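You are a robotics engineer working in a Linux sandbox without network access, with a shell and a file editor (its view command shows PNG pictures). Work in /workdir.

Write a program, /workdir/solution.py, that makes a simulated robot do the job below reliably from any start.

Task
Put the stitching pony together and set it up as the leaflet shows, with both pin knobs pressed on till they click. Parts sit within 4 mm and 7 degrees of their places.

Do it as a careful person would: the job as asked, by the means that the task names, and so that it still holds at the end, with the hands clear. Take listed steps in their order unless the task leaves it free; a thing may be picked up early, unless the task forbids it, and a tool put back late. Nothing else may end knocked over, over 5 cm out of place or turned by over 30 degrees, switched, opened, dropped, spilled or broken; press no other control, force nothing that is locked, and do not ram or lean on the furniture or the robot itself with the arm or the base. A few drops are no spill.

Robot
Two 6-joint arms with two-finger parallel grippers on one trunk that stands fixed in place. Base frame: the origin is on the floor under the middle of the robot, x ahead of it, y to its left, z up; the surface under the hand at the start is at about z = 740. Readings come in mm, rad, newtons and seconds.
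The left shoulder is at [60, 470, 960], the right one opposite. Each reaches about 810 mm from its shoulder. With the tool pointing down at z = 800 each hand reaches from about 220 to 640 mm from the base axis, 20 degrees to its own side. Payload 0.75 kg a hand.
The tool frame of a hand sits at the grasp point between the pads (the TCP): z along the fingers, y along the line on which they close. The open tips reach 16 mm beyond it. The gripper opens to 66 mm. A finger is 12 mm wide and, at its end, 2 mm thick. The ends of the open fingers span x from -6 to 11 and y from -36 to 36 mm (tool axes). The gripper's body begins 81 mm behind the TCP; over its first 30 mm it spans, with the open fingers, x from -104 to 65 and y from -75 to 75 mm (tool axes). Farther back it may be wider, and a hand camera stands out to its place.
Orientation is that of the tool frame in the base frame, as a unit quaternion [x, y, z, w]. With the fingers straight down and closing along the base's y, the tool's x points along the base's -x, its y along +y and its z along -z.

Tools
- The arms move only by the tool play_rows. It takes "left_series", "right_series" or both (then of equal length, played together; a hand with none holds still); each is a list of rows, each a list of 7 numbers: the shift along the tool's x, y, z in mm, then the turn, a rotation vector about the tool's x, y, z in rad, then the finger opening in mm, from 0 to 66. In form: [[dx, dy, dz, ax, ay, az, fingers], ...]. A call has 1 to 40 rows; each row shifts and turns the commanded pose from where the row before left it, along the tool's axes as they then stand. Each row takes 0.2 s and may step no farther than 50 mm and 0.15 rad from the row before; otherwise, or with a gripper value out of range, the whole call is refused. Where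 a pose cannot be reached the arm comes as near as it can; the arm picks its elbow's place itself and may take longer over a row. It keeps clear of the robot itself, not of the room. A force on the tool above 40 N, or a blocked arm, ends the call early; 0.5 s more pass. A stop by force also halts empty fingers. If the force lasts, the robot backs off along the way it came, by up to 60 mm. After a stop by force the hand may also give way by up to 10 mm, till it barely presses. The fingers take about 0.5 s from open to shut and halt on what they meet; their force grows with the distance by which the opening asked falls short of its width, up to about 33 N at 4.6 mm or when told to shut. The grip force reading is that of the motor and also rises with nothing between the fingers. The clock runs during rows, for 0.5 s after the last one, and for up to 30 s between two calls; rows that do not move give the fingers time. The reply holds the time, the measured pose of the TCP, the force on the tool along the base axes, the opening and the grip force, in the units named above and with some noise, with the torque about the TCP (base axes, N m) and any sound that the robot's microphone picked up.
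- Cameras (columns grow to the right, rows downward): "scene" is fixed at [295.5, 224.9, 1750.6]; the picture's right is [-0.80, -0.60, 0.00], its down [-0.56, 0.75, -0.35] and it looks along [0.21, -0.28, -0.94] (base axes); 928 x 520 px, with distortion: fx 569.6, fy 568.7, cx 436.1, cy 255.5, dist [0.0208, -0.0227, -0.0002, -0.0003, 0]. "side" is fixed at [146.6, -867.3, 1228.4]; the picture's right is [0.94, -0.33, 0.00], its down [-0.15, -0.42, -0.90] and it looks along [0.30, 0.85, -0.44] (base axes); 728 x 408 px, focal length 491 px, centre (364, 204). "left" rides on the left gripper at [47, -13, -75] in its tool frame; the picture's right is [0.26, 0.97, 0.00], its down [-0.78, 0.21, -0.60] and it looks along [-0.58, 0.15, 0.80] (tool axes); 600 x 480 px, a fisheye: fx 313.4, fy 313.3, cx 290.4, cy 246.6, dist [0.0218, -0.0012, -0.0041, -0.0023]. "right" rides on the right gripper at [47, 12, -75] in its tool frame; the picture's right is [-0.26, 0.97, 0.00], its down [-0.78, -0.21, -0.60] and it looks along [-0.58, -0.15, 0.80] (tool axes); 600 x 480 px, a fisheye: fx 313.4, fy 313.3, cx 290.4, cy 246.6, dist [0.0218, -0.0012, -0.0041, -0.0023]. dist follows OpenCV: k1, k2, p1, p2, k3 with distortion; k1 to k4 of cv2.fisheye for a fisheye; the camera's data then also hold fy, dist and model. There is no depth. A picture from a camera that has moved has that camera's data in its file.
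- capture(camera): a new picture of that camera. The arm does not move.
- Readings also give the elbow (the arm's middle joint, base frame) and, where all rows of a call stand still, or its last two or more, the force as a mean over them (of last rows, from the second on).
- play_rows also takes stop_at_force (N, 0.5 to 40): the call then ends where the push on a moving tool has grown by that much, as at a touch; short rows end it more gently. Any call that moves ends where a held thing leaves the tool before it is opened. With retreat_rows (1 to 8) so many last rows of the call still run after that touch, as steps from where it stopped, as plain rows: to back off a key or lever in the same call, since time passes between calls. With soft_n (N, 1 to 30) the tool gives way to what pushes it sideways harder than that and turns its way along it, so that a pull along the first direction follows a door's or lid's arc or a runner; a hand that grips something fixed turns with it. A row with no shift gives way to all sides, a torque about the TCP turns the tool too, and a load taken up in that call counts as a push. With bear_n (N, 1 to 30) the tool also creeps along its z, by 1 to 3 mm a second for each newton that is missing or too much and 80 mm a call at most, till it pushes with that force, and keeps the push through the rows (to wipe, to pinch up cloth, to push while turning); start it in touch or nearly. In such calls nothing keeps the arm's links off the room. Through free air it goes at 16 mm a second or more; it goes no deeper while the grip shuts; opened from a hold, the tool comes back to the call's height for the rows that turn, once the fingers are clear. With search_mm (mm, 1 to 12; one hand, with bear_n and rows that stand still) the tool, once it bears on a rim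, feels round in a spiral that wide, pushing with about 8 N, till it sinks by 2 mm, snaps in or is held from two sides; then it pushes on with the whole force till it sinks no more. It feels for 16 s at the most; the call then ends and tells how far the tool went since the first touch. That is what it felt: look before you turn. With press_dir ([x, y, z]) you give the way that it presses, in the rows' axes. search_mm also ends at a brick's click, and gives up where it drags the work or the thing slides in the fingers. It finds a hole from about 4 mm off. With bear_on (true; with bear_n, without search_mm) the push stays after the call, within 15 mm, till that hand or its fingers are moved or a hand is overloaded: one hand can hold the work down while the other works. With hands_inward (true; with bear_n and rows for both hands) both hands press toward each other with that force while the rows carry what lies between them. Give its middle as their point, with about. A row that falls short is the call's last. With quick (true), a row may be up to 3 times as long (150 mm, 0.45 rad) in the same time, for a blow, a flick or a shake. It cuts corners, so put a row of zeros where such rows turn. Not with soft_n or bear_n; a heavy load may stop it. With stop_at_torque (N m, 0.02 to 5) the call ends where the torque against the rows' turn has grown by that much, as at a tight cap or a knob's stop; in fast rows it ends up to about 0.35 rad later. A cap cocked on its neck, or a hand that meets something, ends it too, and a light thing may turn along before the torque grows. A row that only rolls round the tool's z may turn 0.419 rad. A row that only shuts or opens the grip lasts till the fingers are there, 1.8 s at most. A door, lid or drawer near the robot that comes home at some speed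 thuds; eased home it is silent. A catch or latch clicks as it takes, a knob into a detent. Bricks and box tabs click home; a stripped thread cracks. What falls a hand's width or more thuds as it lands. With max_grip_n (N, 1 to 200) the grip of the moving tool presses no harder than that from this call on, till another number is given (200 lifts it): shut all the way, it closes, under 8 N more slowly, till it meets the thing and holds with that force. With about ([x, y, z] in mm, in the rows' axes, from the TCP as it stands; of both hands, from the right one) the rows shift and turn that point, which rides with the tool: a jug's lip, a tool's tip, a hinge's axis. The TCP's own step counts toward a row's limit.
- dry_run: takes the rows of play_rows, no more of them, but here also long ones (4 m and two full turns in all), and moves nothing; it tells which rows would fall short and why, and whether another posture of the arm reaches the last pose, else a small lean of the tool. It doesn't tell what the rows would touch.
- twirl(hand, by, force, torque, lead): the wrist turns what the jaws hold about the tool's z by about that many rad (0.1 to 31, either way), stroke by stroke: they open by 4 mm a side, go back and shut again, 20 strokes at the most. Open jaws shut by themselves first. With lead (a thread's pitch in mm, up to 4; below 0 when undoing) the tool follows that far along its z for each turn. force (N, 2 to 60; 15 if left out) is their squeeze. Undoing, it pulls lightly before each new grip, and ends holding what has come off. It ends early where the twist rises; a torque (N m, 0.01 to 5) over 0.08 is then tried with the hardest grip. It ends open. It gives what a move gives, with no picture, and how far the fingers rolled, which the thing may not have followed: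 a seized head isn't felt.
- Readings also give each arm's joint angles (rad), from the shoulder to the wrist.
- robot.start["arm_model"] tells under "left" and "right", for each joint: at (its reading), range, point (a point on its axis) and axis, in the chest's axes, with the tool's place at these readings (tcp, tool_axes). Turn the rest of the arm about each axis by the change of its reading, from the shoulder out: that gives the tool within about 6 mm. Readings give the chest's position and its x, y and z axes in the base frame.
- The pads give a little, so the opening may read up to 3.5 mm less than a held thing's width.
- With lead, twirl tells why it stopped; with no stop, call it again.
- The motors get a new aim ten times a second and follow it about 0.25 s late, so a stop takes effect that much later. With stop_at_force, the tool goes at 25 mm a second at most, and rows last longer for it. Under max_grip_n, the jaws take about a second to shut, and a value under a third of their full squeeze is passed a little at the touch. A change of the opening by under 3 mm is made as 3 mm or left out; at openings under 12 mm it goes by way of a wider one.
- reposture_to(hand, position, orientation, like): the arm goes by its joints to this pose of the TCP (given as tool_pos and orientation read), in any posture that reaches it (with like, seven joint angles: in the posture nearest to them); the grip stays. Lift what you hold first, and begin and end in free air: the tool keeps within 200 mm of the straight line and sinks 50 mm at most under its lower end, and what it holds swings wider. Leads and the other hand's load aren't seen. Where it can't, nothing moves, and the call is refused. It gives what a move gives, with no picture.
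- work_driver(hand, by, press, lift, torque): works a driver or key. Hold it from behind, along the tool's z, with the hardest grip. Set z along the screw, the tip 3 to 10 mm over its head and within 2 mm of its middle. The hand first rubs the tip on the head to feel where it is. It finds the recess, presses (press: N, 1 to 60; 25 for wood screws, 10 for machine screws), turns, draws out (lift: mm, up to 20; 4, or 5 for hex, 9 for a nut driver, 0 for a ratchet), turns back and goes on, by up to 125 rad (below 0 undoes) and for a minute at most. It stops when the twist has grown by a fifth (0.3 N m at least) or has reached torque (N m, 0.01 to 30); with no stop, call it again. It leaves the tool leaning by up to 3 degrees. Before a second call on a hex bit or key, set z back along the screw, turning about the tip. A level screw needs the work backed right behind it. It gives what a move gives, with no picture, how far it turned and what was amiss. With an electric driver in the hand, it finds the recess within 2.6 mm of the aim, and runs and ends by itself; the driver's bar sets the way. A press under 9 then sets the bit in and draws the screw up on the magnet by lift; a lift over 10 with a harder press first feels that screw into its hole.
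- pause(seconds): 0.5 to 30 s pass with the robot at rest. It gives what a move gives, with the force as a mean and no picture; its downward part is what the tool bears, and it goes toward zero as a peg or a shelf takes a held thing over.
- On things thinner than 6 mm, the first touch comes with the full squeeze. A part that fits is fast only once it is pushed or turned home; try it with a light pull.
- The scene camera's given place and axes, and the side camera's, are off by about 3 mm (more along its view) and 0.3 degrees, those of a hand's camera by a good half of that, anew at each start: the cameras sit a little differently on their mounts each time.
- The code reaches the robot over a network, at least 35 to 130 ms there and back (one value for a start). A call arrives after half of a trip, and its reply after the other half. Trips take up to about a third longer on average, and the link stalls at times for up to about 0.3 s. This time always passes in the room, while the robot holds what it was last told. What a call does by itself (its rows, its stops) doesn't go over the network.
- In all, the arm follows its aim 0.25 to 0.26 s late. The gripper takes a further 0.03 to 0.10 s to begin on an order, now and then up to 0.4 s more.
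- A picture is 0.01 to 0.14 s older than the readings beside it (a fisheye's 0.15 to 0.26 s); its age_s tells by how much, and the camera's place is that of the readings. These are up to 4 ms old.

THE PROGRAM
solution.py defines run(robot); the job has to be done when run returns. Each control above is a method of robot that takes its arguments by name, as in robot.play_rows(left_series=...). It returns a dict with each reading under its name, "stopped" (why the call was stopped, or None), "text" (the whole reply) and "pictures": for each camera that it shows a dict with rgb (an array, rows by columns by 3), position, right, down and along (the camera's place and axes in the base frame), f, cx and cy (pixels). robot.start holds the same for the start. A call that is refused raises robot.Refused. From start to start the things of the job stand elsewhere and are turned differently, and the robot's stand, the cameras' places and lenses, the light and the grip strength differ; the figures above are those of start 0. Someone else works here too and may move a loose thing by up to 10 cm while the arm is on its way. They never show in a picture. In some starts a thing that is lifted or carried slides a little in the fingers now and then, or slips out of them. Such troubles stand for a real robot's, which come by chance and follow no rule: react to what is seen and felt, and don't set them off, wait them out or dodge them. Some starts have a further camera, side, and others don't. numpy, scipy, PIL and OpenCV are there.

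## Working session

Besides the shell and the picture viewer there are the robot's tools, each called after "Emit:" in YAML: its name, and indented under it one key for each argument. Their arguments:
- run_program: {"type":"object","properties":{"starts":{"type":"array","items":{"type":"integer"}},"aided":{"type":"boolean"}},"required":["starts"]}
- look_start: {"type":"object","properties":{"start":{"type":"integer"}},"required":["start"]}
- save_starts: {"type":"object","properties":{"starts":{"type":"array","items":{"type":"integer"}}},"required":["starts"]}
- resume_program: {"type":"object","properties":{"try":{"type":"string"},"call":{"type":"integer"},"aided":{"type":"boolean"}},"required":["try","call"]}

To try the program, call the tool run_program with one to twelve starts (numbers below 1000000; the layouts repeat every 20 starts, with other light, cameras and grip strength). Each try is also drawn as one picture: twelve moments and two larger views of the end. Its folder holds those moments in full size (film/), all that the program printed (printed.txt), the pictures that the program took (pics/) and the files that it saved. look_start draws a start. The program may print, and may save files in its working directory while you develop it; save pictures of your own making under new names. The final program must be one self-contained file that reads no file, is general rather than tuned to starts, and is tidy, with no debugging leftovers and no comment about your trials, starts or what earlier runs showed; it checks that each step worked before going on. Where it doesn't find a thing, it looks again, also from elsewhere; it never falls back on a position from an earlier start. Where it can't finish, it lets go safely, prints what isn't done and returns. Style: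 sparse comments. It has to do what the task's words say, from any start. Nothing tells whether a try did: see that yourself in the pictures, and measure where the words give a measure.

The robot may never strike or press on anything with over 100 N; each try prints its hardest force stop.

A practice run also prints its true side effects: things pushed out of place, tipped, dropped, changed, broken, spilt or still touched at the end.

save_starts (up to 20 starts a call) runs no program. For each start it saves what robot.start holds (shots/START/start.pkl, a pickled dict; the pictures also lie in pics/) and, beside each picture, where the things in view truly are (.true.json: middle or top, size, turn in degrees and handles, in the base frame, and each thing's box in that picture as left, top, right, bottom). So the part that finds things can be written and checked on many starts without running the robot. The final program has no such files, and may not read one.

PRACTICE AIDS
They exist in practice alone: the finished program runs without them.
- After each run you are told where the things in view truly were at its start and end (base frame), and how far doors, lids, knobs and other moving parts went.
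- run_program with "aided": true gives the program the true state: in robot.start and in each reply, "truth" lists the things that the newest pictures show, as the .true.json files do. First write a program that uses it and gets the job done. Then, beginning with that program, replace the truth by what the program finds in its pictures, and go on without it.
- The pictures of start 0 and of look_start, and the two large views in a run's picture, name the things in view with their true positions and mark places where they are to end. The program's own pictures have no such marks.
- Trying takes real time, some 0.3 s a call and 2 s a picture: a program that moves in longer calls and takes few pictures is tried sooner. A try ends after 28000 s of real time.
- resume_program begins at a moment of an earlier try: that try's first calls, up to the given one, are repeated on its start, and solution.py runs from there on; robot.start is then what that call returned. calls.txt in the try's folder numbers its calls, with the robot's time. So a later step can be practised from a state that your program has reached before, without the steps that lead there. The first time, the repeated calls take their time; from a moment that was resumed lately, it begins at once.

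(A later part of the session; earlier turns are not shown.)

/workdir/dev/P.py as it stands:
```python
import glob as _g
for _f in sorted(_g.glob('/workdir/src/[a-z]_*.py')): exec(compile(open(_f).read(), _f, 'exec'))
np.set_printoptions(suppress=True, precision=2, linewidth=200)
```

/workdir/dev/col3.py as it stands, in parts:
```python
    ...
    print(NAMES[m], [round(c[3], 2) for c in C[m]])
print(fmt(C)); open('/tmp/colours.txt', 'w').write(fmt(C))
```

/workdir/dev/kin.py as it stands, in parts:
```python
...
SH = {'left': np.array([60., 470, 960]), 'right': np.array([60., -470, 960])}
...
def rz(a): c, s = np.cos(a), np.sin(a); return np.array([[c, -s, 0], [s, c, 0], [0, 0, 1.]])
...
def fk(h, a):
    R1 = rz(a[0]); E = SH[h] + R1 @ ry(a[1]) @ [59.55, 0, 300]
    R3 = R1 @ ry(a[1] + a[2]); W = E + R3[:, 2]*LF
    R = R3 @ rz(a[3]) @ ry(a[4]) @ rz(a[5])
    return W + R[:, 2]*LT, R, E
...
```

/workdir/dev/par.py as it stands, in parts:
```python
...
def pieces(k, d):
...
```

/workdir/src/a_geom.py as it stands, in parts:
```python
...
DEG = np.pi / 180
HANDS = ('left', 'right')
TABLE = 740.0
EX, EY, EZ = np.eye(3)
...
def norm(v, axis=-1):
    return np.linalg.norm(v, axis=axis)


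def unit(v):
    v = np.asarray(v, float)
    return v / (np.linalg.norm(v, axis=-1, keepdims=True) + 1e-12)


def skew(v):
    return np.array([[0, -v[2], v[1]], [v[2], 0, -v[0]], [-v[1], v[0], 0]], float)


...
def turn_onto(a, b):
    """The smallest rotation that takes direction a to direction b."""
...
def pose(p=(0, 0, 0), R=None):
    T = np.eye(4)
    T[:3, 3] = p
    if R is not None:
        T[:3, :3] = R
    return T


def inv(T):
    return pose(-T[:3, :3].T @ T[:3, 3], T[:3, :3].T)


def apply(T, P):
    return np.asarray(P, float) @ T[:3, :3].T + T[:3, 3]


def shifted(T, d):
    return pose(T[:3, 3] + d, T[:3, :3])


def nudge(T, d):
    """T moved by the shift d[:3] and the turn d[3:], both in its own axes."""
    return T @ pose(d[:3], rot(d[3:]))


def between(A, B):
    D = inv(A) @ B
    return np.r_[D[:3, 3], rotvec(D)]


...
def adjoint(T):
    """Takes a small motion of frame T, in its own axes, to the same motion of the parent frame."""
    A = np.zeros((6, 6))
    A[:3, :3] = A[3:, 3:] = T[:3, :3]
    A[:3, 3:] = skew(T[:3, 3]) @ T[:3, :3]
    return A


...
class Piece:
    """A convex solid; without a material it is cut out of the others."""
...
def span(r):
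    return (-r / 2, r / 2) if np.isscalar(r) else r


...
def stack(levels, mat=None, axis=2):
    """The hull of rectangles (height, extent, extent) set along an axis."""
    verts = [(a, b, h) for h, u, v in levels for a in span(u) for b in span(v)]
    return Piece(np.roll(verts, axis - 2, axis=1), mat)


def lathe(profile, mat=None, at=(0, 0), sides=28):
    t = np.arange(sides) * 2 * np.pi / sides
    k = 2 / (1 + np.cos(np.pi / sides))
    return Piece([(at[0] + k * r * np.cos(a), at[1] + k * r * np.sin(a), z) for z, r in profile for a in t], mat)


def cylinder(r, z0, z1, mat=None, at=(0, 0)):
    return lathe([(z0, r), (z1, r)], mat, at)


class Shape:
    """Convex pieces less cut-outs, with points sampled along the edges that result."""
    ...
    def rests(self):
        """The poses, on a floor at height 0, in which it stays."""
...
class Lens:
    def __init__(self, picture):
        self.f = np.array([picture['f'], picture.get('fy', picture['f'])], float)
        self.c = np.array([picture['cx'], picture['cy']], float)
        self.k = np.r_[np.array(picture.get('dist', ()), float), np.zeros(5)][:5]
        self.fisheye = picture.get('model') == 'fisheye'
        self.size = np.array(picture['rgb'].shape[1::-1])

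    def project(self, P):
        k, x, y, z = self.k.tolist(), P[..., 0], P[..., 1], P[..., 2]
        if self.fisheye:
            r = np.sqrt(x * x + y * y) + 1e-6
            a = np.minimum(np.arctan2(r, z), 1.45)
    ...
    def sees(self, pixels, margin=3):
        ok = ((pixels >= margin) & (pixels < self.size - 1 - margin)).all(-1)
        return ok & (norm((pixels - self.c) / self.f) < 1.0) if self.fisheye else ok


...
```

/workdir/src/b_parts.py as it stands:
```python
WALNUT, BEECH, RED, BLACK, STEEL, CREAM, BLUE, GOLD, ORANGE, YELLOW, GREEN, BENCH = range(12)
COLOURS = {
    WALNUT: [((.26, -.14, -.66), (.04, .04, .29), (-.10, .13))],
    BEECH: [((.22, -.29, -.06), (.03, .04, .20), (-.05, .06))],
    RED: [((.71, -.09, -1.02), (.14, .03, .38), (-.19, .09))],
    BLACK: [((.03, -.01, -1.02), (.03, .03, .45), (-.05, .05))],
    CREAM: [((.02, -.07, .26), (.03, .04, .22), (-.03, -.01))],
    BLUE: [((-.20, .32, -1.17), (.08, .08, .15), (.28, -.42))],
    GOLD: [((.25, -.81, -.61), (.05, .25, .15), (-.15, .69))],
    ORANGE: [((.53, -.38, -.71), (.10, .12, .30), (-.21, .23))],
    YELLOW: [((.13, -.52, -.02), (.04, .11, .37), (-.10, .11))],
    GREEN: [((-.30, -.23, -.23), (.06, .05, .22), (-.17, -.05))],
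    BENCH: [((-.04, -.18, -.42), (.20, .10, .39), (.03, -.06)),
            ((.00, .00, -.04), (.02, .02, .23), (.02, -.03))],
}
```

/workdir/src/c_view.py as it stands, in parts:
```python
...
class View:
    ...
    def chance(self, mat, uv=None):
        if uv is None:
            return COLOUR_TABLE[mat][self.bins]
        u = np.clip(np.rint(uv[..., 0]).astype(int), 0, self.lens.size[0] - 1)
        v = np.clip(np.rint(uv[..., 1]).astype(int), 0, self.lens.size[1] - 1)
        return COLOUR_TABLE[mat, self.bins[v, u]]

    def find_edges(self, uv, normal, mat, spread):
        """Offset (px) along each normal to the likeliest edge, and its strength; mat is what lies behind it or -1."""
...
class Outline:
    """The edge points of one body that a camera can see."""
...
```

View /workdir/v/a.png

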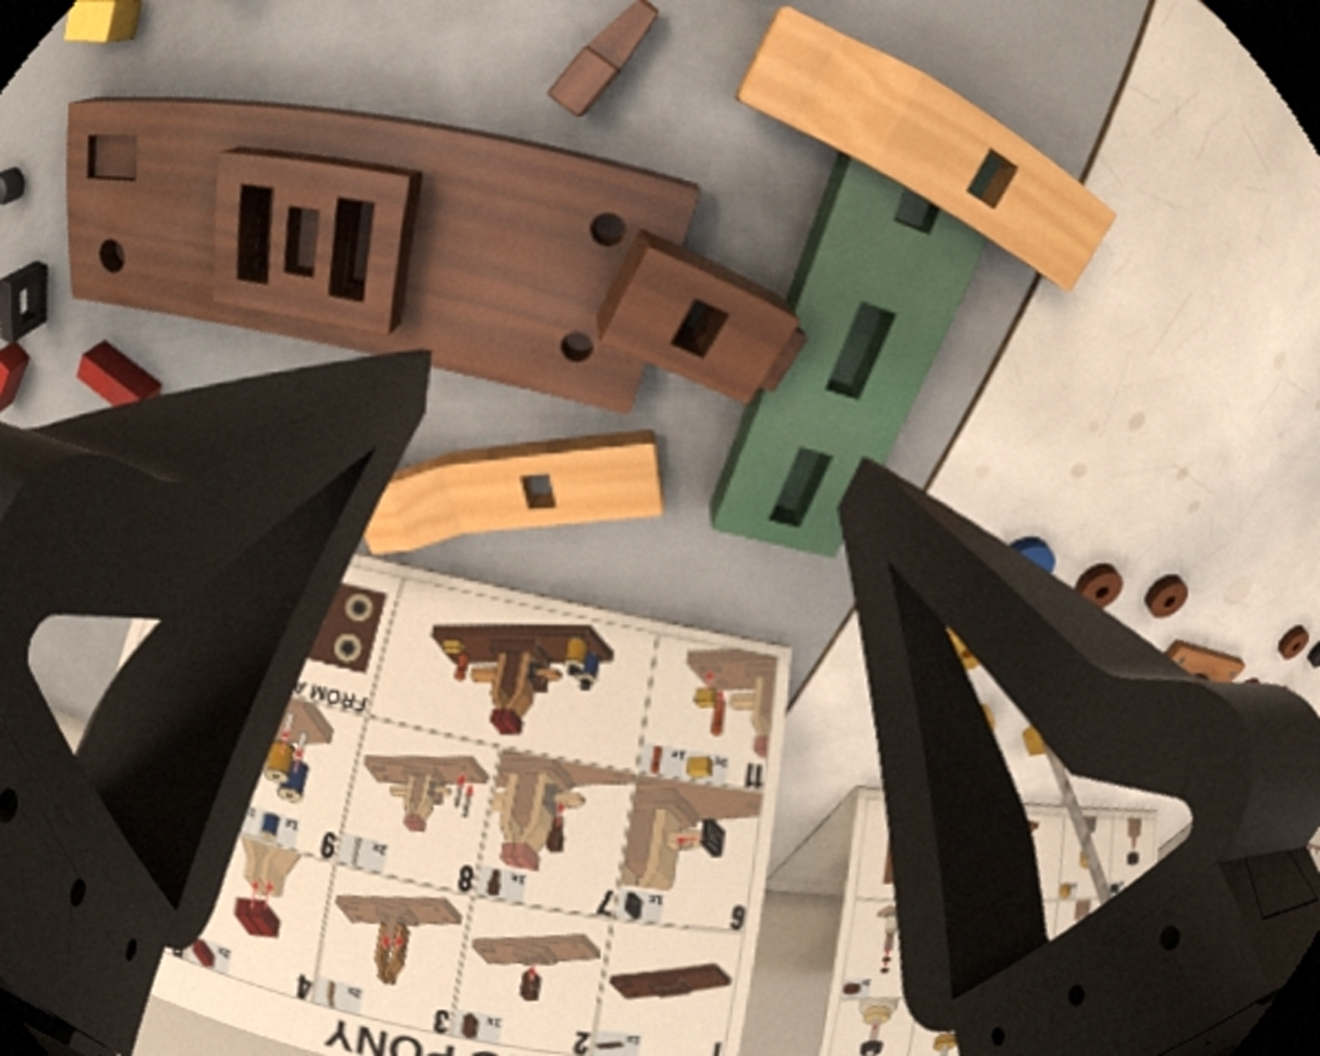

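View /workdir/v/b.png

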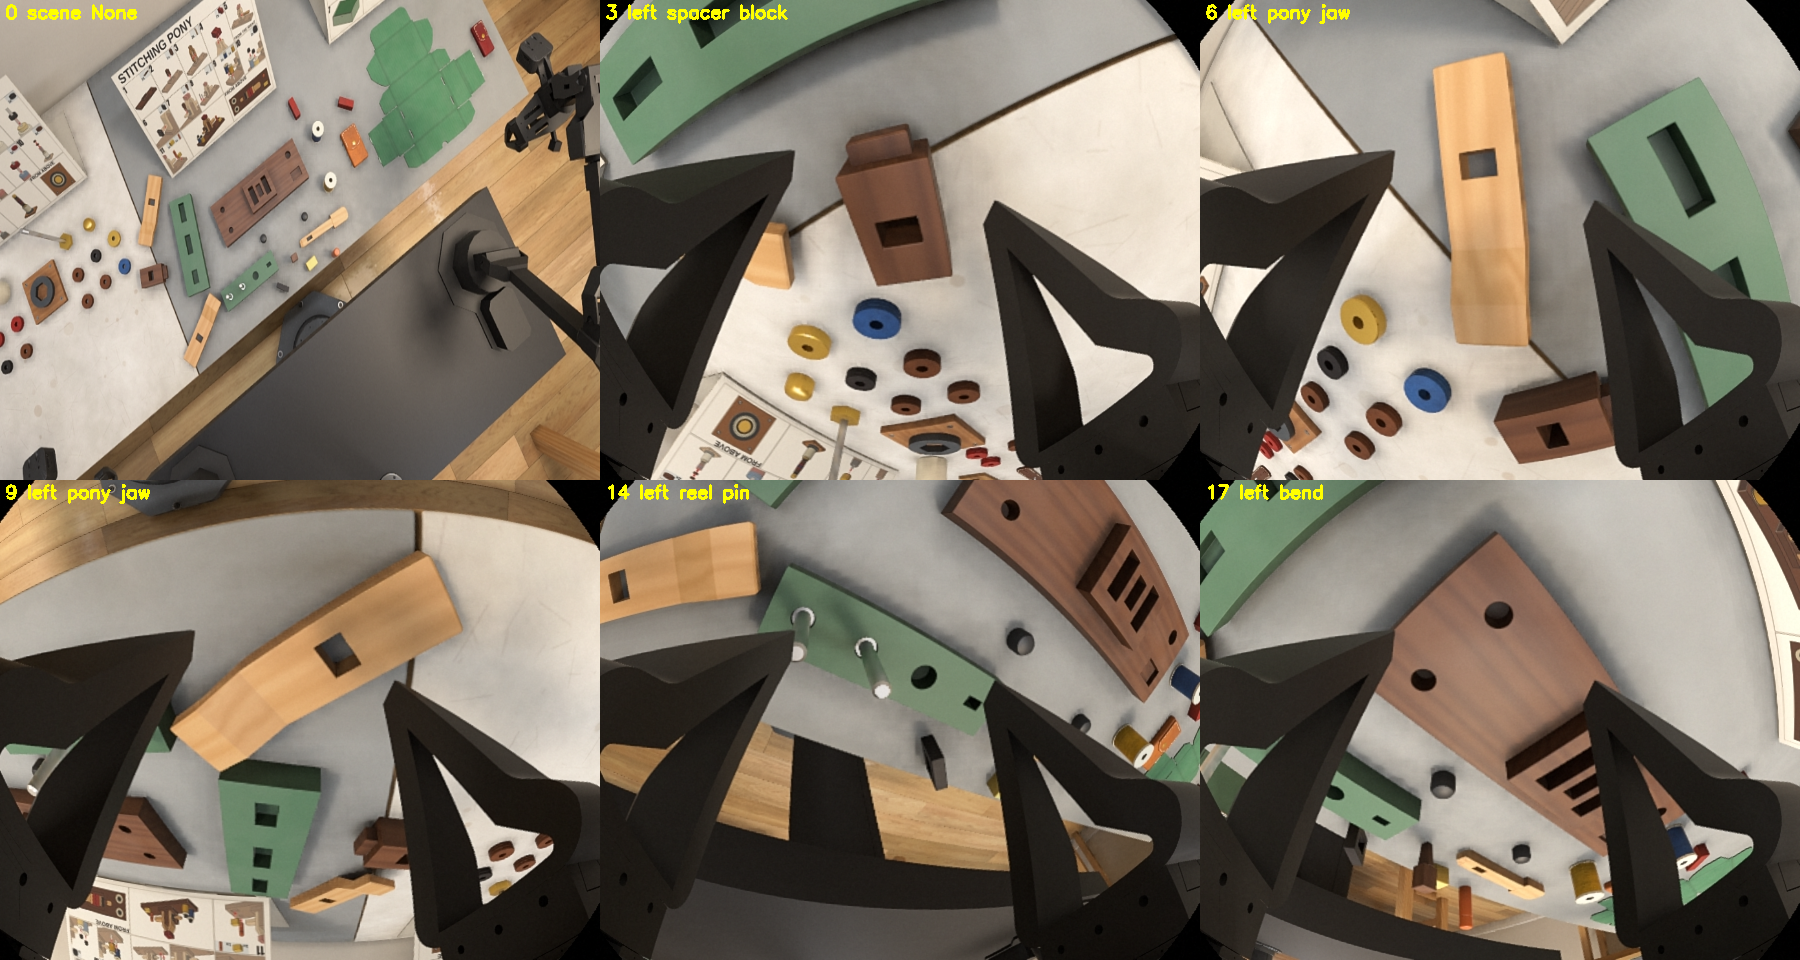

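```bash
cd /workdir; cp src/c_view.py src/d_view.py; rm src/c_view.py
python3 - <<'E'
col=open('/tmp/colours.txt').read().strip()
src='''# ---------------------------------------------------------------- the kit

WALNUT, BEECH, RED, BLACK, STEEL, CREAM, BLUE, GOLD, ORANGE, YELLOW, GREEN, BENCH = range(12)

# Per material: mean, spread and drift with brightness of (log red/green, log blue/green, log green) against the bench.
'''+col+'''


def about(middle, width):
    return middle - width / 2, middle + width / 2


def grid(x, y, z):
    return np.array(list(itertools.product(np.atleast_1d(x), np.atleast_1d(y), np.atleast_1d(z))), float)


class Kind:
    """A sort of thing: its shape, the half turns that leave it the same, and pinches as (axis, width, middles)."""

    def __init__(self, name, shape, halves=(), pinches=(), turned=False):
        self.name, self.shape, self.pinches, self.turned = name, shape, pinches, turned
        turns = [np.eye(3)] + [rot(axis * np.pi) for axis in halves]
        self.alike = np.array([self.about_middle(R) for R in turns])
        if turned:
            self.alike = np.array([S @ pose(R=rz(a)) for S in self.alike for a in np.arange(24) * np.pi / 12])
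        self.mats = np.unique(shape.face_mat)
        self.rests = []
        for T in [pose()] + shape.rests():
            if all((S[:3, :3] @ T[2, :3]) @ U[2, :3] < .985 for U in self.rests for S in self.alike):
                self.rests.append(T)

    def about_middle(self, R):
        return pose(self.shape.middle - R @ self.shape.middle, R)

    def apart(self, A, B):
        """Distance and angle between two poses, allowing for the symmetries."""
        D = inv(A) @ B @ self.alike
        cosine = D[:, 2, 2] if self.turned else (np.trace(D[:, :3, :3], axis1=1, axis2=2) - 1) / 2
        return norm(apply(A, self.shape.middle) - apply(B, self.shape.middle)), np.arccos(min(cosine.max(), 1))


def jaw_section(*corners):
    return Piece([(x, y, z) for x, z in corners for y in span(43.8)], BEECH)


def bar_handle():
    outline = [(31.5, 16.8)] + [(75.5 + 12 * np.sin(a), 4.8 + 12 * np.cos(a)) for a in np.linspace(0, np.pi / 2, 6)]
    return Piece([(x, side * y, z) for x, y in outline for side in (1, -1) for z in (.1, 13.9)], BEECH)


def reel(name, thread):
    shape = Shape(cylinder(19, 0, 3, CREAM), cylinder(17.8, 3, 46, thread), cylinder(19, 46, 49, CREAM),
                  cylinder(5.5, 0, 49))
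    return Kind(name, shape, [EX], [(EY, 35.6, grid(0, 0, (24.5, 33)))], turned=True)


BASE = Kind('base', Shape(
    box(320, 110, (1.5, 23.8), WALNUT), box(91.4, 71.7, (23.8, 41.6), WALNUT), box(15.5, 31.5, (28.5, 41.6)),
    *[box(about(x, 17.5), 45.5, (13.5, 41.6)) for x in (-24, 24)],
    *[cylinder(7.6, 7.5, 23.8, at=(-128, y)) for y in (-28, 28)],
    cylinder(9.7, 7.5, 23.8, at=(126, 27)), box(about(126, 35.7), about(-26, 23.7), (16.6, 23.8))))
SPACER = Kind('spacer', Shape(
    box(31, 43.8, (12, 81.8), WALNUT), box(13.6, 29.7, (.2, 12), WALNUT), box(31, 22, about(48, 16.1))),
    [EZ], [(EY, 43.8, grid((-7, 0, 7), 0, (30, 48, 68))), (EX, 31, grid(0, (-10, 0, 10), (26, 69)))])
JAW = Kind('jaw', Shape(
    jaw_section((-8, .6), (8, .6), (8, 112), (-8, 112)), jaw_section((8, 112), (-8, 112), (9, 142), (19.7, 142)),
    jaw_section((9, 142), (19.7, 142), (9, 167.3), (19.7, 167.3)), box(16, 21.9, about(64, 16))),
    [], [(EY, 43.8, np.vstack([grid(0, 0, (20, 45, 65, 85, 105)), [(7, 0, 127), (14.3, 0, 150)]])),
         (EX, 16, grid(0, (-12, 0, 12), (20, 42, 86, 102))), (EX, 10.7, grid(14.3, (-12, 0, 12), 155))])
COVER = Kind('cover', Shape(box(18, 50.5, (0, 22.6), RED), box(12.6, 45.6, (0, 19.3))),
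             [EZ], [(EY, 50.5, grid(0, 0, (12, 17))), (EX, 18, grid(0, (-14, 0, 14), (12, 18)))])
BAR = Kind('draw bar', Shape(
    bar_handle(), stack([(-87.5, 13.7, about(7, 8.4)), (-80.9, 19.8, (0, 14)), (31.5, 19.8, (0, 14))], BEECH, axis=0),
    box((-63.8, -44.3), 9, (0, 14))),
    [EX], [(EY, 33.6, grid((42, 56, 70), 0, 7)), (EY, 19.8, grid((-25, 0, 20), 0, 7)),
           (EZ, 13.8, grid((45, 72), (-8, 0, 8), 7))])
WASHER = Kind('washer', Shape(box(11.8, 39.6, (0, 33.6), BLACK), box(11.8, 22.4, about(16.8, 16.3))),
              [EX, EY, EZ], [(EY, 39.6, grid((-2, 0), 0, (16.8, 24))), (EX, 11.8, grid(0, (-10, 0, 10), 29)),
                             (EZ, 33.6, grid(0, (0, 10), 16.8))])
WEDGE = Kind('wedge', Shape(box(16.8, 19.6, (30.2, 55.6), WALNUT), stack([(0, 9, 8), (30.2, 17.2, 8)], WALNUT)),
             [EZ], [(EY, 19.6, grid(0, 0, (41, 47))), (EX, 16.8, grid(0, 0, (41, 47)))])
PIN = Kind('reel pin', Shape(cylinder(7, 0, 16, STEEL), lathe([(16, 4.95), (75.8, 4.95), (77.3, 3.45)], STEEL)),
           [], [(EY, 9.9, grid(0, 0, (36, 50, 64)))], turned=True)
BLUE_REEL, GOLD_REEL = reel('blue reel', BLUE), reel('gold reel', GOLD)
KNOB = Kind('knob', Shape(lathe([(0, 10.45), (12.7, 10.45), (16.4, 8.3), (18, 2)], BLACK), cylinder(5.2, 0, 11)),
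            [], [(EY, 20.9, grid(0, 0, (8, 11)))], turned=True)
NEEDLE_CASE = Kind('needle case', Shape(lathe([(0, 8.9), (59.8, 8.9), (62, 7.5)], ORANGE)),
                   [], [(EY, 17.8, grid(0, 0, (34, 48)))], turned=True)
WAX = Kind('beeswax', Shape(box(33.5, 21.5, (0, 23.4), YELLOW)),
           [EX, EY, EZ], [(EY, 21.5, grid(0, 0, (12, 17))), (EX, 33.5, grid(0, 0, (12, 17))),
                          (EZ, 23.4, grid(0, (0, 5), 11.7))])
RACK = Kind('rack', Shape(box(230, 71.7, (0, 24), GREEN),
                          *[box(about(x, w), 18.3, (7, 24)) for x, w in ((78, 46.3), (0, 46.3), (-78, 32.3))]))
TRAY = Kind('pin tray', Shape(box(190, 52, (0, 24), GREEN), box(about(72, 15.3), 9.7, (7, 24)),
                              *[cylinder(r, 7, 24, at=(x, 0)) for x, r in ((-72, 8), (-26, 8), (22, 10))]))
TRAY_PINS = (pose((-72, 0, 7)), pose((-26, 0, 7)))
'''
open('src/b_parts.py','w').write(src)
E
cat > src/c_robot.py <<'E'
# ---------------------------------------------------------------- the robot's build

UPPER_ARM = np.array([59.55, 0, 300])
FOREARM, HAND_LENGTH = 300., 199.7
JOINT_LOW = np.array([-2.6, -1.7, .4, -2.95, .22, -2.95])
JOINT_HIGH = np.array([2.6, 1.18, 2.9, 2.95, 2.05, 2.95])
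OPEN = 66.
TIP = np.array([3.8, 0, 16.1])


def spin(axis, a):
    R = np.zeros(np.shape(a) + (3, 3))
    i, j = (axis + 1) % 3, (axis + 2) % 3
    R[..., axis, axis], R[..., i, i], R[..., j, j] = 1, np.cos(a), np.cos(a)
    R[..., j, i], R[..., i, j] = np.sin(a), -np.sin(a)
    return R


def poses(p, R):
    T = np.zeros(np.shape(R)[:-2] + (4, 4))
    T[..., :3, :3], T[..., :3, 3], T[..., 3, 3] = R, p, 1
    return T


def links(q):
    """Poses of upper arm, forearm and tool as seen from the shoulder, for any number of postures."""
    a = np.moveaxis(np.asarray(q, float), -1, 0)
    upper = spin(2, a[0]) @ spin(1, a[1])
    fore = upper @ spin(1, a[2])
    tool = fore @ spin(2, a[3]) @ spin(1, a[4]) @ spin(2, a[5])
    elbow = upper @ UPPER_ARM
    return poses(0, upper), poses(elbow, fore), poses(elbow + fore[..., 2] * FOREARM + tool[..., 2] * HAND_LENGTH, tool)


def posture(T):
    """Joint angles for tool poses seen from the shoulder; out of reach, the elbow comes out straight."""
    x, y, z = np.moveaxis(T[..., :3, 3] - T[..., :3, 2] * HAND_LENGTH, -1, 0)
    upper, lean, r = norm(UPPER_ARM), np.arctan2(UPPER_ARM[0], UPPER_ARM[2]), np.hypot(x, y)
    bend = np.arccos(np.clip((r * r + z * z - upper ** 2 - FOREARM ** 2) / (2 * upper * FOREARM), -1, 1))
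    yaw = np.arctan2(y, x)
    lift = np.arctan2(r, z) - np.arctan2(FOREARM * np.sin(bend), upper + FOREARM * np.cos(bend)) - lean
    M = spin(1, -(lift + bend + lean)) @ spin(2, -yaw) @ T[..., :3, :3]
    return np.stack([yaw, lift, bend + lean, np.arctan2(M[..., 1, 2], M[..., 0, 2]),
                     np.arccos(np.clip(M[..., 2, 2], -1, 1)), np.arctan2(M[..., 2, 1], -M[..., 2, 0])], -1)


def slack(q):
    return np.minimum(q - JOINT_LOW, JOINT_HIGH - q).min(-1)


def tool_jacobian(q):
    """Small motion of the tool, in its own axes, for each joint."""
    upper, fore, tool = links(q)
    wrist = apply(tool, -EZ * HAND_LENGTH)
    axes = np.array([EZ, upper[:3, 1], upper[:3, 1], fore[:3, 2], fore[:3, :3] @ rz(q[3])[:, 1], tool[:3, 2]])
    arms = tool[:3, 3] - np.array([np.zeros(3), np.zeros(3), fore[:3, 3], wrist, wrist, wrist])
    return np.hstack([np.cross(axes, arms) @ tool[:3, :3], axes @ tool[:3, :3]]).T


def camera_mount(hand):
    side = 1 if hand == 'left' else -1
    along = unit([-.577, side * .1527, .8024])
    down = unit(np.cross(along, [side * .256, .9667, 0]))
    return pose((47.15, -side * 12.45, -75.4), np.c_[np.cross(down, along), down, along])


def finger(side, extra=0.):
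    """One finger, grown by extra, with its pad's plane at y = 0."""
    def across(a, b):
        return side * (a - extra), side * (b + extra)
    blade = stack([(16.1 + extra, (-1.3 - extra, 9 + extra), across(.05, .55)),
                   (-46, (-23 - extra, 20.9 + extra), across(5.9, 29.6))], BLACK)
    return Shape(blade, box((-24 - extra, 27.7 + extra), across(6, 27), (-83, -44 + extra), BLACK))


FINGERS = {side: finger(side) for side in (1, -1)}
FINGER_SHADOWS = {side: finger(side, 2.) for side in (1, -1)}
PALM = Shape(box((-32, 22), 150, (-106, -81), BLACK), box((-36, 32), 76, (-225, -106), BLACK),
             box((-110, -32), 48, (-146, -98), BLACK), box((22, 65), 50, (-106, -76), BLACK), step=3)
UPPER_LINK = Shape(box((-38, 38), 80, (-60, 330), BLACK), box((0, 100), 90, (255, 340), BLACK), step=6)
FORE_LINK = Shape(box(70, 84, (-40, 325), BLACK), step=6)
E
python3 - <<'E'
import sys,time; sys.path.insert(0,'/workdir/dev')
t=time.time()
from P import *
print(time.time()-t)
for k,v in list(globals().items()):
    if isinstance(v,Kind): print(k,len(v.alike),len(v.rests),[T[2,:3].round(2).tolist() for T in v.rests],len(v.shape.skin),len(v.shape.planes))
import kin
a=np.array([.3,.4,1.2,.5,.9,-.7]); print(links(a)[2][:3,3]+kin.SH['left'],kin.fk('left',a)[0],posture(links(a)[2]))
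J=tool_jacobian(a); print(J@np.ones(6)*1e-4*1e4, between(links(a)[2],links(a+1e-4)[2])*1e4)
E
```

```text
2.4797003269195557
BASE 1 6 [[0.0, 0.0, 1.0], [0.0, 1.0, 0.0], [-1.0, 0.0, 0.0], [1.0, 0.0, 0.0], [0.0, -1.0, 0.0], [-0.0, -0.0, -1.0]] 1066 126
SPACER 2 4 [[0.0, 0.0, 1.0], [0.0, 1.0, 0.0], [-1.0, 0.0, 0.0], [-0.0, -0.0, -1.0]] 248 18
JAW 1 5 [[0.0, 0.0, 1.0], [0.0, 1.0, 0.0], [1.0, 0.0, 0.0], [-1.0, 0.0, 0.08], [0.0, -1.0, 0.0]] 338 24
COVER 2 4 [[0.0, 0.0, 1.0], [0.0, 1.0, 0.0], [-1.0, 0.0, 0.0], [-0.0, -0.0, -1.0]] 134 12
BAR 2 4 [[0.0, 0.0, 1.0], [0.06, 1.0, 0.0], [1.0, 0.0, 0.0], [-1.0, 0.0, 0.0]] 382 32
WASHER 4 3 [[0.0, 0.0, 1.0], [0.0, 1.0, 0.0], [-1.0, 0.0, 0.0]] 148 12
WEDGE 2 4 [[0.0, 0.0, 1.0], [1.0, 0.0, -0.01], [0.0, -1.0, 0.0], [-0.0, -0.0, -1.0]] 124 12
PIN 24 3 [[0.0, 0.0, 1.0], [0.71, 0.71, -0.03], [-0.0, -0.0, -1.0]] 332 88
BLUE_REEL 48 2 [[0.0, 0.0, 1.0], [-0.53, 0.85, 0.0]] 644 120
GOLD_REEL 48 2 [[0.0, 0.0, 1.0], [-0.53, 0.85, 0.0]] 644 120
KNOB 24 4 [[0.0, 0.0, 1.0], [-0.11, -0.99, 0.0], [-0.86, 0.1, -0.5], [-0.0, -0.0, -1.0]] 273 116
NEEDLE_CASE 24 3 [[0.0, 0.0, 1.0], [-0.33, 0.94, 0.0], [-0.0, -0.0, -1.0]] 392 58
WAX 4 3 [[0.0, 0.0, 1.0], [0.0, 1.0, 0.0], [-1.0, 0.0, 0.0]] 96 6
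RACK 1 6 [[0.0, 0.0, 1.0], [0.0, 1.0, 0.0], [-1.0, 0.0, 0.0], [1.0, 0.0, 0.0], [0.0, -1.0, 0.0], [-0.0, -0.0, -1.0]] 480 24
TRAY 1 6 [[0.0, 0.0, 1.0], [0.0, 1.0, 0.0], [-1.0, 0.0, 0.0], [1.0, 0.0, 0.0], [0.0, -1.0, 0.0], [-0.0, -0.0, -1.0]] 668 102
[ 603.03  716.48 1063.52] [ 603.03  716.48 1063.52] [ 0.3  0.4  1.2  0.5  0.9 -0.7]
[643.89 789.67 862.83  -2.63   2.02   1.67] [643.95 789.73 862.68  -2.63   2.02   1.67]
```

```bash
cd /workdir; cat > src/e_fit.py <<'E'
# ---------------------------------------------------------------- fitting shapes to pictures

RNG = np.random.default_rng(1)


def spread_of(T, shift, turn, centre=np.zeros(3), axes=np.eye(3)):
    """Covariance, in T's own axes, of shifts and of turns about a point of it, both given along outer axes."""
    A = adjoint(pose(centre, T[:3, :3].T @ axes))
    return A @ np.diag(np.r_[np.broadcast_to(shift, 3), np.broadcast_to(turn, 3) * DEG] ** 2 + 1e-12) @ A.T


def silhouette(view, camera, shape, T, mask, value):
    for piece in shape.pieces:
        if piece.mat is not None:
            ends = piece.verts[np.array(piece.edges)[:, :2]]
            P = (ends[:, 0] + np.linspace(0, 1, 7)[:, None, None] * (ends[:, 1] - ends[:, 0])).reshape(-1, 3)
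            P = apply(inv(camera) @ T, P)
            P = P[P[:, 2] > .25 * norm(P)]
            if len(P) > 2:
                cv2.fillConvexPoly(mask, cv2.convexHull(np.int32(np.rint(view.lens.project(P)))), value)


class Evidence:
    """How well each pixel of a shot speaks for a kind, leaving out what other bodies account for."""

    def __init__(self, shot, kind, others, blur=.8):
        self.shot, self.kind = shot, kind
        width, height = shot.lens.size
        taken = np.zeros((height, width), np.uint8)
        bodies = [(shape, T, 1 + np.isin(shape.mats, kind.mats).any()) for shape, T in others + shot.blockers]
        for shape, T, value in sorted(bodies, key=lambda b: b[2]):
            silhouette(shot, shot.pose, shape, T, taken, int(value))
        taken = cv2.dilate(taken, np.ones((3, 3), np.uint8))
        self.maps = np.zeros((len(kind.mats), height, width), np.float32)
        for i, mat in enumerate(kind.mats):
            E = 2 * shot.chance(mat) - 1
            E = np.where(taken == 2, np.minimum(E, 0) * .3, np.where(taken == 1, np.maximum(E, .25 * E), E))
            self.maps[i] = cv2.GaussianBlur(E * shot.lens.field, (0, 0), blur)

    def at(self, P, layer=0):
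        uv = np.rint(self.shot.lens.project(P)).astype(np.int32)
        width, height = self.shot.lens.size
        return self.maps[layer, np.clip(uv[..., 1], 0, height - 1), np.clip(uv[..., 0], 0, width - 1)]

    def score(self, Ts, count=150):
        """For many poses: the area (mm^2) that agrees in colour, less that of a rim around it."""
        shape = self.kind.shape
        X = (inv(self.shot.pose) @ Ts).astype(np.float32)
        turn = X[:, :3, :3].transpose(0, 2, 1)
        face, normal = np.float32(shape.face[:count]), np.float32(shape.face_normal[:count]) @ turn
        layer = np.searchsorted(self.kind.mats, shape.face_mat[:count])
        grown = np.float32(1 + 9 / (shape.hi - shape.lo))
        P = face @ turn + X[:, None, :3, 3]
        facing = np.maximum(-(P * normal).sum(-1) / norm(P), 0)
        rim = (np.float32(shape.middle) + (face - np.float32(shape.middle)) * grown) @ turn + X[:, None, :3, 3]
        inner = (self.at(P, layer) * facing).sum(1)
        outer = (self.at(rim, layer) * facing) @ np.float32(grown.prod() * np.abs(shape.face_normal[:count]) @ (1 / grown) /
                                                            np.abs(shape.face_normal[:count]).sum(1))
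        return (1.6 * inner - .6 * outer) * shape.area / count


def scatter(Ts, cov, scale):
    values, vectors = np.linalg.eigh(cov)
    d = (RNG.normal(size=(len(Ts), 6)) * np.sqrt(np.maximum(values, 0))) @ vectors.T * scale
    return Ts @ poses(d[:, :3], Rotation.from_rotvec(d[:, 3:]).as_matrix())


def shake(Ts, middle, shift, turn, scale):
    """Random shifts and turns about the middle, along the room's axes."""
    R = Rotation.from_rotvec(RNG.normal(size=(len(Ts), 3)) * turn * scale).as_matrix() @ Ts[:, :3, :3]
    centre = Ts[:, :3, :3] @ middle + Ts[:, :3, 3] + RNG.normal(size=(len(Ts), 3)) * shift * scale
    return poses(centre - R @ middle, R)


def climb(score, Ts, vary, rounds=10, brood=16):
    """Improves each pose by random trials of shrinking size; returns them best first."""
    Ts, best = Ts.copy(), score(Ts)
    for k in range(rounds):
        trials = vary(np.repeat(Ts, brood, 0), .12 ** (k / rounds) * RNG.uniform(.2, 1, (len(Ts) * brood, 1)))
        marks = score(trials).reshape(len(Ts), brood)
        better = marks.max(1) > best
        Ts[better] = trials.reshape(len(Ts), brood, 4, 4)[np.arange(len(Ts)), marks.argmax(1)][better]
        best = np.maximum(best, marks.max(1))
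    order = np.argsort(-best)
    return Ts[order], best[order]


class Fit:
    """A shape drawn onto the edges in some shots, from a first guess, under a prior about T."""

    def __init__(self, shape, T, cov, shots, others, guess=None, reach=None):
        self.T = T if guess is None else guess
        stiffness = np.linalg.inv(cov)
        search = cov if reach is None else reach
        outlines, widest, drawn_at = [], 9., None
        for _ in range(9):
            if drawn_at is None or widest > 2.5:
                bodies, drawn_at = others + [(shape, self.T)], self.T
                outlines = [Outline(s, s.pose, bodies, len(others), 3.5, s.blockers) for s in shots]
            settled = widest < 1.2
            H, g, widest = self._measure(shots, outlines, search)
            if not self.points:
                break
            step = np.linalg.solve(H + stiffness, g - stiffness @ between(T, self.T))
            self.T, self.H, self.g = nudge(self.T, step), H, g - H @ step
            if settled:
                break
            search = search * min(.3, (5 / widest) ** 2)
        self.share = self.hits / max(self.points, 1)
        self.whole = self.points / max(sum(o.total for o in outlines), 1)

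    def _measure(self, shots, outlines, search):
        H, g, widest = np.zeros((6, 6)), np.zeros(6), 0.
        self.points = self.hits = self.inner_hits = 0
        for shot, outline in zip(shots, outlines):
            if len(outline.index) < 4:
                continue
            X = inv(shot.pose) @ self.T
            uv, normal, G, P = outline.project(shot.lens, X)
            G = G @ X[:3, :3]
            J = np.c_[G, np.cross(outline.points, G)]
            spread = np.sqrt(np.minimum(((J @ search) * J).sum(1), 150) + .8)
            offset, strength, drop = shot.find_edges(uv, normal, outline.mat, spread)
            rim = outline.crease >= 90
            good = (strength > .08) & (outline.crease >= 40) & ((outline.mat < 0) | (drop > .15))
            weight = good * np.minimum(strength / .3, 1) ** 2 / (1 + (offset / (.8 * spread)) ** 2) ** 2 / .4
            near = good * np.minimum(strength / .2, 1) * np.exp(-.5 * (offset / 1.) ** 2)
            self.points, self.hits = self.points + rim.sum(), self.hits + near[rim].sum()
            self.inner_hits += near[~rim].sum()
            widest = max(widest, np.percentile(spread, 80))
            # Blur and shadow move all rims in or out alike, and no model is exact: both cap what one shot can tell.
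            J = np.c_[J, rim]
            h, b = J.T @ (J * weight[:, None]), J.T @ (weight * offset)
            h[6, 6] += 1 / .35 ** 2
            h, b = h[:6, :6] - np.outer(h[:6, 6], h[6, :6]) / h[6, 6], b[:6] - h[:6, 6] * b[6] / h[6, 6]
            centre = outline.points.mean(0)
            pixel, size = norm(P).mean() / shot.lens.f[0], norm(outline.points - centre).mean() + 1
            across = np.hypot(.12, .25 * pixel)
            floor = spread_of(X, [across, across, 2.5 * across], np.hypot(.05, across / size / DEG), centre,
                              turn_onto(EZ, P.mean(0)))
            damp = np.linalg.inv(np.eye(6) + h @ floor)
            H, g = H + damp @ h, g + damp @ b
        return (H + H.T) / 2, g, widest
E
cat > src/f_world.py <<'E'
# ---------------------------------------------------------------- the estimate of the whole scene

class Frame:
    """A pose relative to a parent frame; its error is six entries of the world's covariance."""

    def __init__(self, world, T, parent=None, shift=0., turn=0.):
        self.world, self.T, self.parent = world, T, parent
        self.slot = slice(6 * len(world.frames), 6 * len(world.frames) + 6)
        world.frames.append(self)
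        world.cov = np.pad(world.cov, (0, 6))
        self.forget(spread_of(pose(), shift, turn))

    @property
    def pose(self):
        return self.T if self.parent is None else self.parent.pose @ self.T

    def own_jacobian(self):
        return np.eye(6)

    def step(self, d):
        self.T = nudge(self.T, d)

    def jacobian(self, relative_to=None):
        J = np.zeros((6, len(self.world.cov))) if self.parent is None else adjoint(inv(self.T)) @ self.parent.jacobian()
        J[:, self.slot] = self.own_jacobian()
        if relative_to is not None:
            J -= adjoint(inv(self.pose) @ relative_to.pose) @ relative_to.jacobian()
        return J

    def doubt(self, relative_to=None):
        J = self.jacobian(relative_to)
        return J @ self.world.cov @ J.T + 1e-10 * np.eye(6)

    def forget(self, cov):
        self.world.cov[self.slot], self.world.cov[:, self.slot] = 0, 0
        self.world.cov[self.slot, self.slot] = cov

    def loosen(self, cov):
        self.world.cov[self.slot, self.slot] += cov

    def attach(self, parent):
        A = np.eye(len(self.world.cov))
        A[self.slot] = self.jacobian(parent)
        self.T, self.parent = self.pose if parent is None else inv(parent.pose) @ self.pose, parent
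        self.world.cov = A @ self.world.cov @ A.T


class Joints(Frame):
    """The tool as the joints give it; its error lies in the joints' zeros."""

    def __init__(self, world, shoulder):
        self.q, self.zeros = np.zeros(6), np.zeros(6)
        super().__init__(world, pose(), shoulder)

    def own_jacobian(self):
        return tool_jacobian(self.q + self.zeros)

    def step(self, d):
        self.zeros = self.zeros + d
        self.T = links(self.q + self.zeros)[2]


class Limb:
    """Where one arm and its camera truly are."""

    def __init__(self, world, hand, shoulder):
        self.hand, self.width = hand, OPEN
        self.shoulder = Frame(world, pose(shoulder))
        self.joints = Joints(world, self.shoulder)
        self.tool = Frame(world, pose(), self.joints)
        self.camera = Frame(world, camera_mount(hand), self.tool, (1.2, 1.2, 2.4), .14)
        self.forget()

    def forget(self):
        self.shoulder.forget(spread_of(pose(), (4, 4, 1.5), (.4, .4, .05)))
        self.joints.forget(np.diag((np.array([1, .8, .8, 2.5, 2, 2.5]) * DEG) ** 2))

    def read(self, q, width):
        moved = np.abs(q - self.joints.q).max()
        self.joints.q, self.width = q, width
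        self.joints.step(np.zeros(6))
        if moved > .12:
            self.tool.T = pose()
            self.tool.forget(spread_of(pose(), .3, .08))
            self.joints.loosen(np.eye(6) * (.004 * DEG) ** 2)
        else:
            self.tool.loosen(spread_of(pose(), .03 + 1.5 * moved, .01 + .4 * moved))

    def solids(self, own_camera=False):
        tool = self.tool.pose
        fingers = [(FINGER_SHADOWS[side], tool @ pose((0, side * self.width / 2, 0))) for side in (1, -1)]
        upper, fore, _ = links(self.joints.q + self.joints.zeros)
        rest = [(PALM, tool), (FORE_LINK, self.shoulder.T @ fore), (UPPER_LINK, self.shoulder.T @ upper)]
        return fingers if own_camera else fingers + rest


class Thing(Frame):
    def __init__(self, world, kind):
        super().__init__(world, pose())
        self.kind, self.shape, self.found, self.seated = kind, kind.shape, False, False
        self.fit, self.sightings = None, 0

    def put(self, T, parent=None, shift=4., turn=5.):
        """Sets it down at T, relative to the parent; flat on the table, it can only slide and spin."""
        self.T, self.parent, self.found = T, parent, True
        rest = self.lying(T) if parent is None else None
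        if rest is None:
            self.forget(spread_of(T, shift, turn, self.shape.middle))
        else:
            self.T = rest
            self.forget(spread_of(rest, (shift, shift, .3), (.2, .2, turn), self.shape.middle))

    def lying(self, T):
        return resting(self.kind, T)


def resting(kind, T, height=3., tilt=3.5):
    """The pose flat on the table that is next to T, if there is one."""
    middle = kind.shape.middle
    ups = np.array([S[:3, :3] @ U[2, :3] for U in kind.rests for S in kind.alike])
    up = ups[(ups @ T[2, :3]).argmax()]
    if kind.turned and abs(up[2]) < .99:
        up = np.r_[unit(T[2, :2]) * norm(up[:2]), up[2]]
    R = turn_onto(T[:3, :3] @ up, EZ) @ T[:3, :3]
    flat = pose(apply(T, middle) - R @ middle, R)
    lift = TABLE - apply(flat, kind.shape.hull)[:, 2].min() + (kind.shape.lo[2] if up[2] > .99 else 0)
    return shifted(flat, EZ * lift) if abs(lift) < height and up @ T[2, :3] > np.cos(tilt * DEG) else None


class Shot(View):
    """A picture together with the state of the robot when it was taken."""

    def __init__(self, world, name, picture):
        super().__init__(name, picture, world.greys.get(name))
        world.greys[name] = self.grey
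        if name not in world.cameras:
            world.cameras[name] = Frame(world, self.nominal, None, (3.5, 3.5, 6), .4)
        self.camera = world.cameras[name]
        self.readings = {hand: (limb.joints.q, limb.width) for hand, limb in world.limbs.items()}
        self.refresh(world)

    def refresh(self, world):
        self.pose = self.camera.pose
        self.blockers = [solid for hand, limb in world.limbs.items() for solid in limb.solids(hand == self.name)]


class World:
    def __init__(self, shoulders):
        self.frames, self.cov, self.greys, self.things = [], np.zeros((0, 0)), {}, []
        self.limbs = {hand: Limb(self, hand, shoulders[hand]) for hand in HANDS}
        self.cameras = {hand: limb.camera for hand, limb in self.limbs.items()}

    def add(self, kind):
        self.things.append(Thing(self, kind))
        return self.things[-1]

    def bodies(self, without=()):
        return [(t.shape, t.pose) for t in self.things if t.found and t not in without]

    def correct(self, frame, reference, X, H, g=np.zeros(6)):
        """Takes in that the frame was measured at X from the reference, with information H and gradient g there."""
        taken = np.zeros(len(self.cov))
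        for _ in range(3):
            J = frame.jacobian(reference)
            gain = self.cov @ J.T @ np.linalg.inv(np.eye(6) + H @ J @ self.cov @ J.T)
            now = frame.pose if reference is None else inv(reference.pose) @ frame.pose
            change = gain @ (g + H @ (between(now, X) + J @ taken)) - taken
            taken += change
            for f in self.frames:
                f.step(change[f.slot])
            if np.abs(change).max() < .2:
                break
        self.cov -= gain @ H @ J @ self.cov
        self.cov = (self.cov + self.cov.T) / 2

    def track(self, shot, thing, extra=0.):
        """Fits one thing in a shot and, if it is where it may be, takes that in."""
        shot.refresh(self)
        shape, T, cov = thing.shape, thing.pose, thing.doubt(shot.camera) + extra
        others = self.bodies([thing])
        eye = apply(inv(T), shot.pose[:3, 3])
        P = shape.face[:60]
        P = P[shot.lens.sees(shot.lens.project(apply(inv(shot.pose) @ T, P)))]
        if len(P) < 6:
            return None
        pixel = norm(P - eye).mean() / shot.lens.f[0]
        levers = np.array([np.c_[np.eye(3), -skew(p)] - 0 for p in P[::6]])
        sight = unit(P[::6] - eye)[:, :, None]
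        levers -= sight * (sight.transpose(0, 2, 1) @ levers)
        blur = np.sqrt(np.einsum('nij,jk,nik->n', levers, cov, levers).max()) / pixel
        guess = reach = None
        if blur > 5 and STEEL not in thing.kind.mats:
            evidence, stiffness = Evidence(shot, thing.kind, others, 1 + blur / 12), np.linalg.inv(cov)

            def score(Ts):
                D = inv(T) @ Ts
                d = np.c_[D[:, :3, 3], Rotation.from_matrix(D[:, :3, :3]).as_rotvec()]
                return evidence.score(Ts, 400) - shape.area / 1500 * ((d @ stiffness) * d).sum(1)
            trials = scatter(np.tile(T, (300, 1, 1)), cov, 1.2)
            guess = climb(score, trials[np.argsort(-score(trials))[:3]], lambda Ts, s: scatter(Ts, cov, .8 * s), 12)[0][0]
            reach = cov * (4 / blur) ** 2
        fit = Fit(shape, T, cov, [shot], others, guess, reach)
        if fit.points < 8:
            return None
        d = between(T, fit.T)
        fit.surprise = np.sqrt(d @ np.linalg.solve(cov, d))
        fit.good = fit.share > .42 and fit.hits > 6 and fit.surprise < 5.5
        if fit.good:
            thing.loosen(extra)
            self.correct(thing, shot.camera, inv(shot.pose) @ fit.T, fit.H, fit.g)
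            shot.refresh(self)
        return fit

    def fit_fingers(self, shot):
        """Finds how the camera sits on the hand from the open fingers in its picture."""
        limb = self.limbs[shot.name]
        blades = Shape(*[Piece(FINGERS[s].pieces[0].verts + (0, s * limb.width / 2, 0), BLACK) for s in (1, -1)])
        blades.rank[blades.points[:, 2] < -28] = np.inf
        shot.refresh(self)
        shot.blockers = []
        fit = Fit(blades, limb.tool.pose, limb.tool.doubt(limb.camera), [shot], [])
        if fit.share > .4:
            self.correct(limb.tool, limb.camera, inv(shot.pose) @ fit.T, fit.H, fit.g)
        shot.refresh(self)
        return fit
E
python3 - <<'E'
import re
s=open('/workdir/src/a_geom.py').read()
s=s.replace("""        self.size = np.array(picture['rgb'].shape[1::-1])
""","""        self.size = np.array(picture['rgb'].shape[1::-1])
        u, v = np.arange(self.size[0]), np.arange(self.size[1])[:, None]
        self.field = (u > 1) & (u < self.size[0] - 2) & (v > 1) & (v < self.size[1] - 2)
        if self.fisheye:
            self.field &= np.hypot(u - self.c[0], v - self.c[1]) < self.f[0]
""")
open('/workdir/src/a_geom.py','w').write(s)
E
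grep -n "def rotvec" -A3 src/a_geom.py
```

```text
34:def rotvec(R):
35-    return Rotation.from_matrix(R[:3, :3]).as_rotvec()
36-
37-
```

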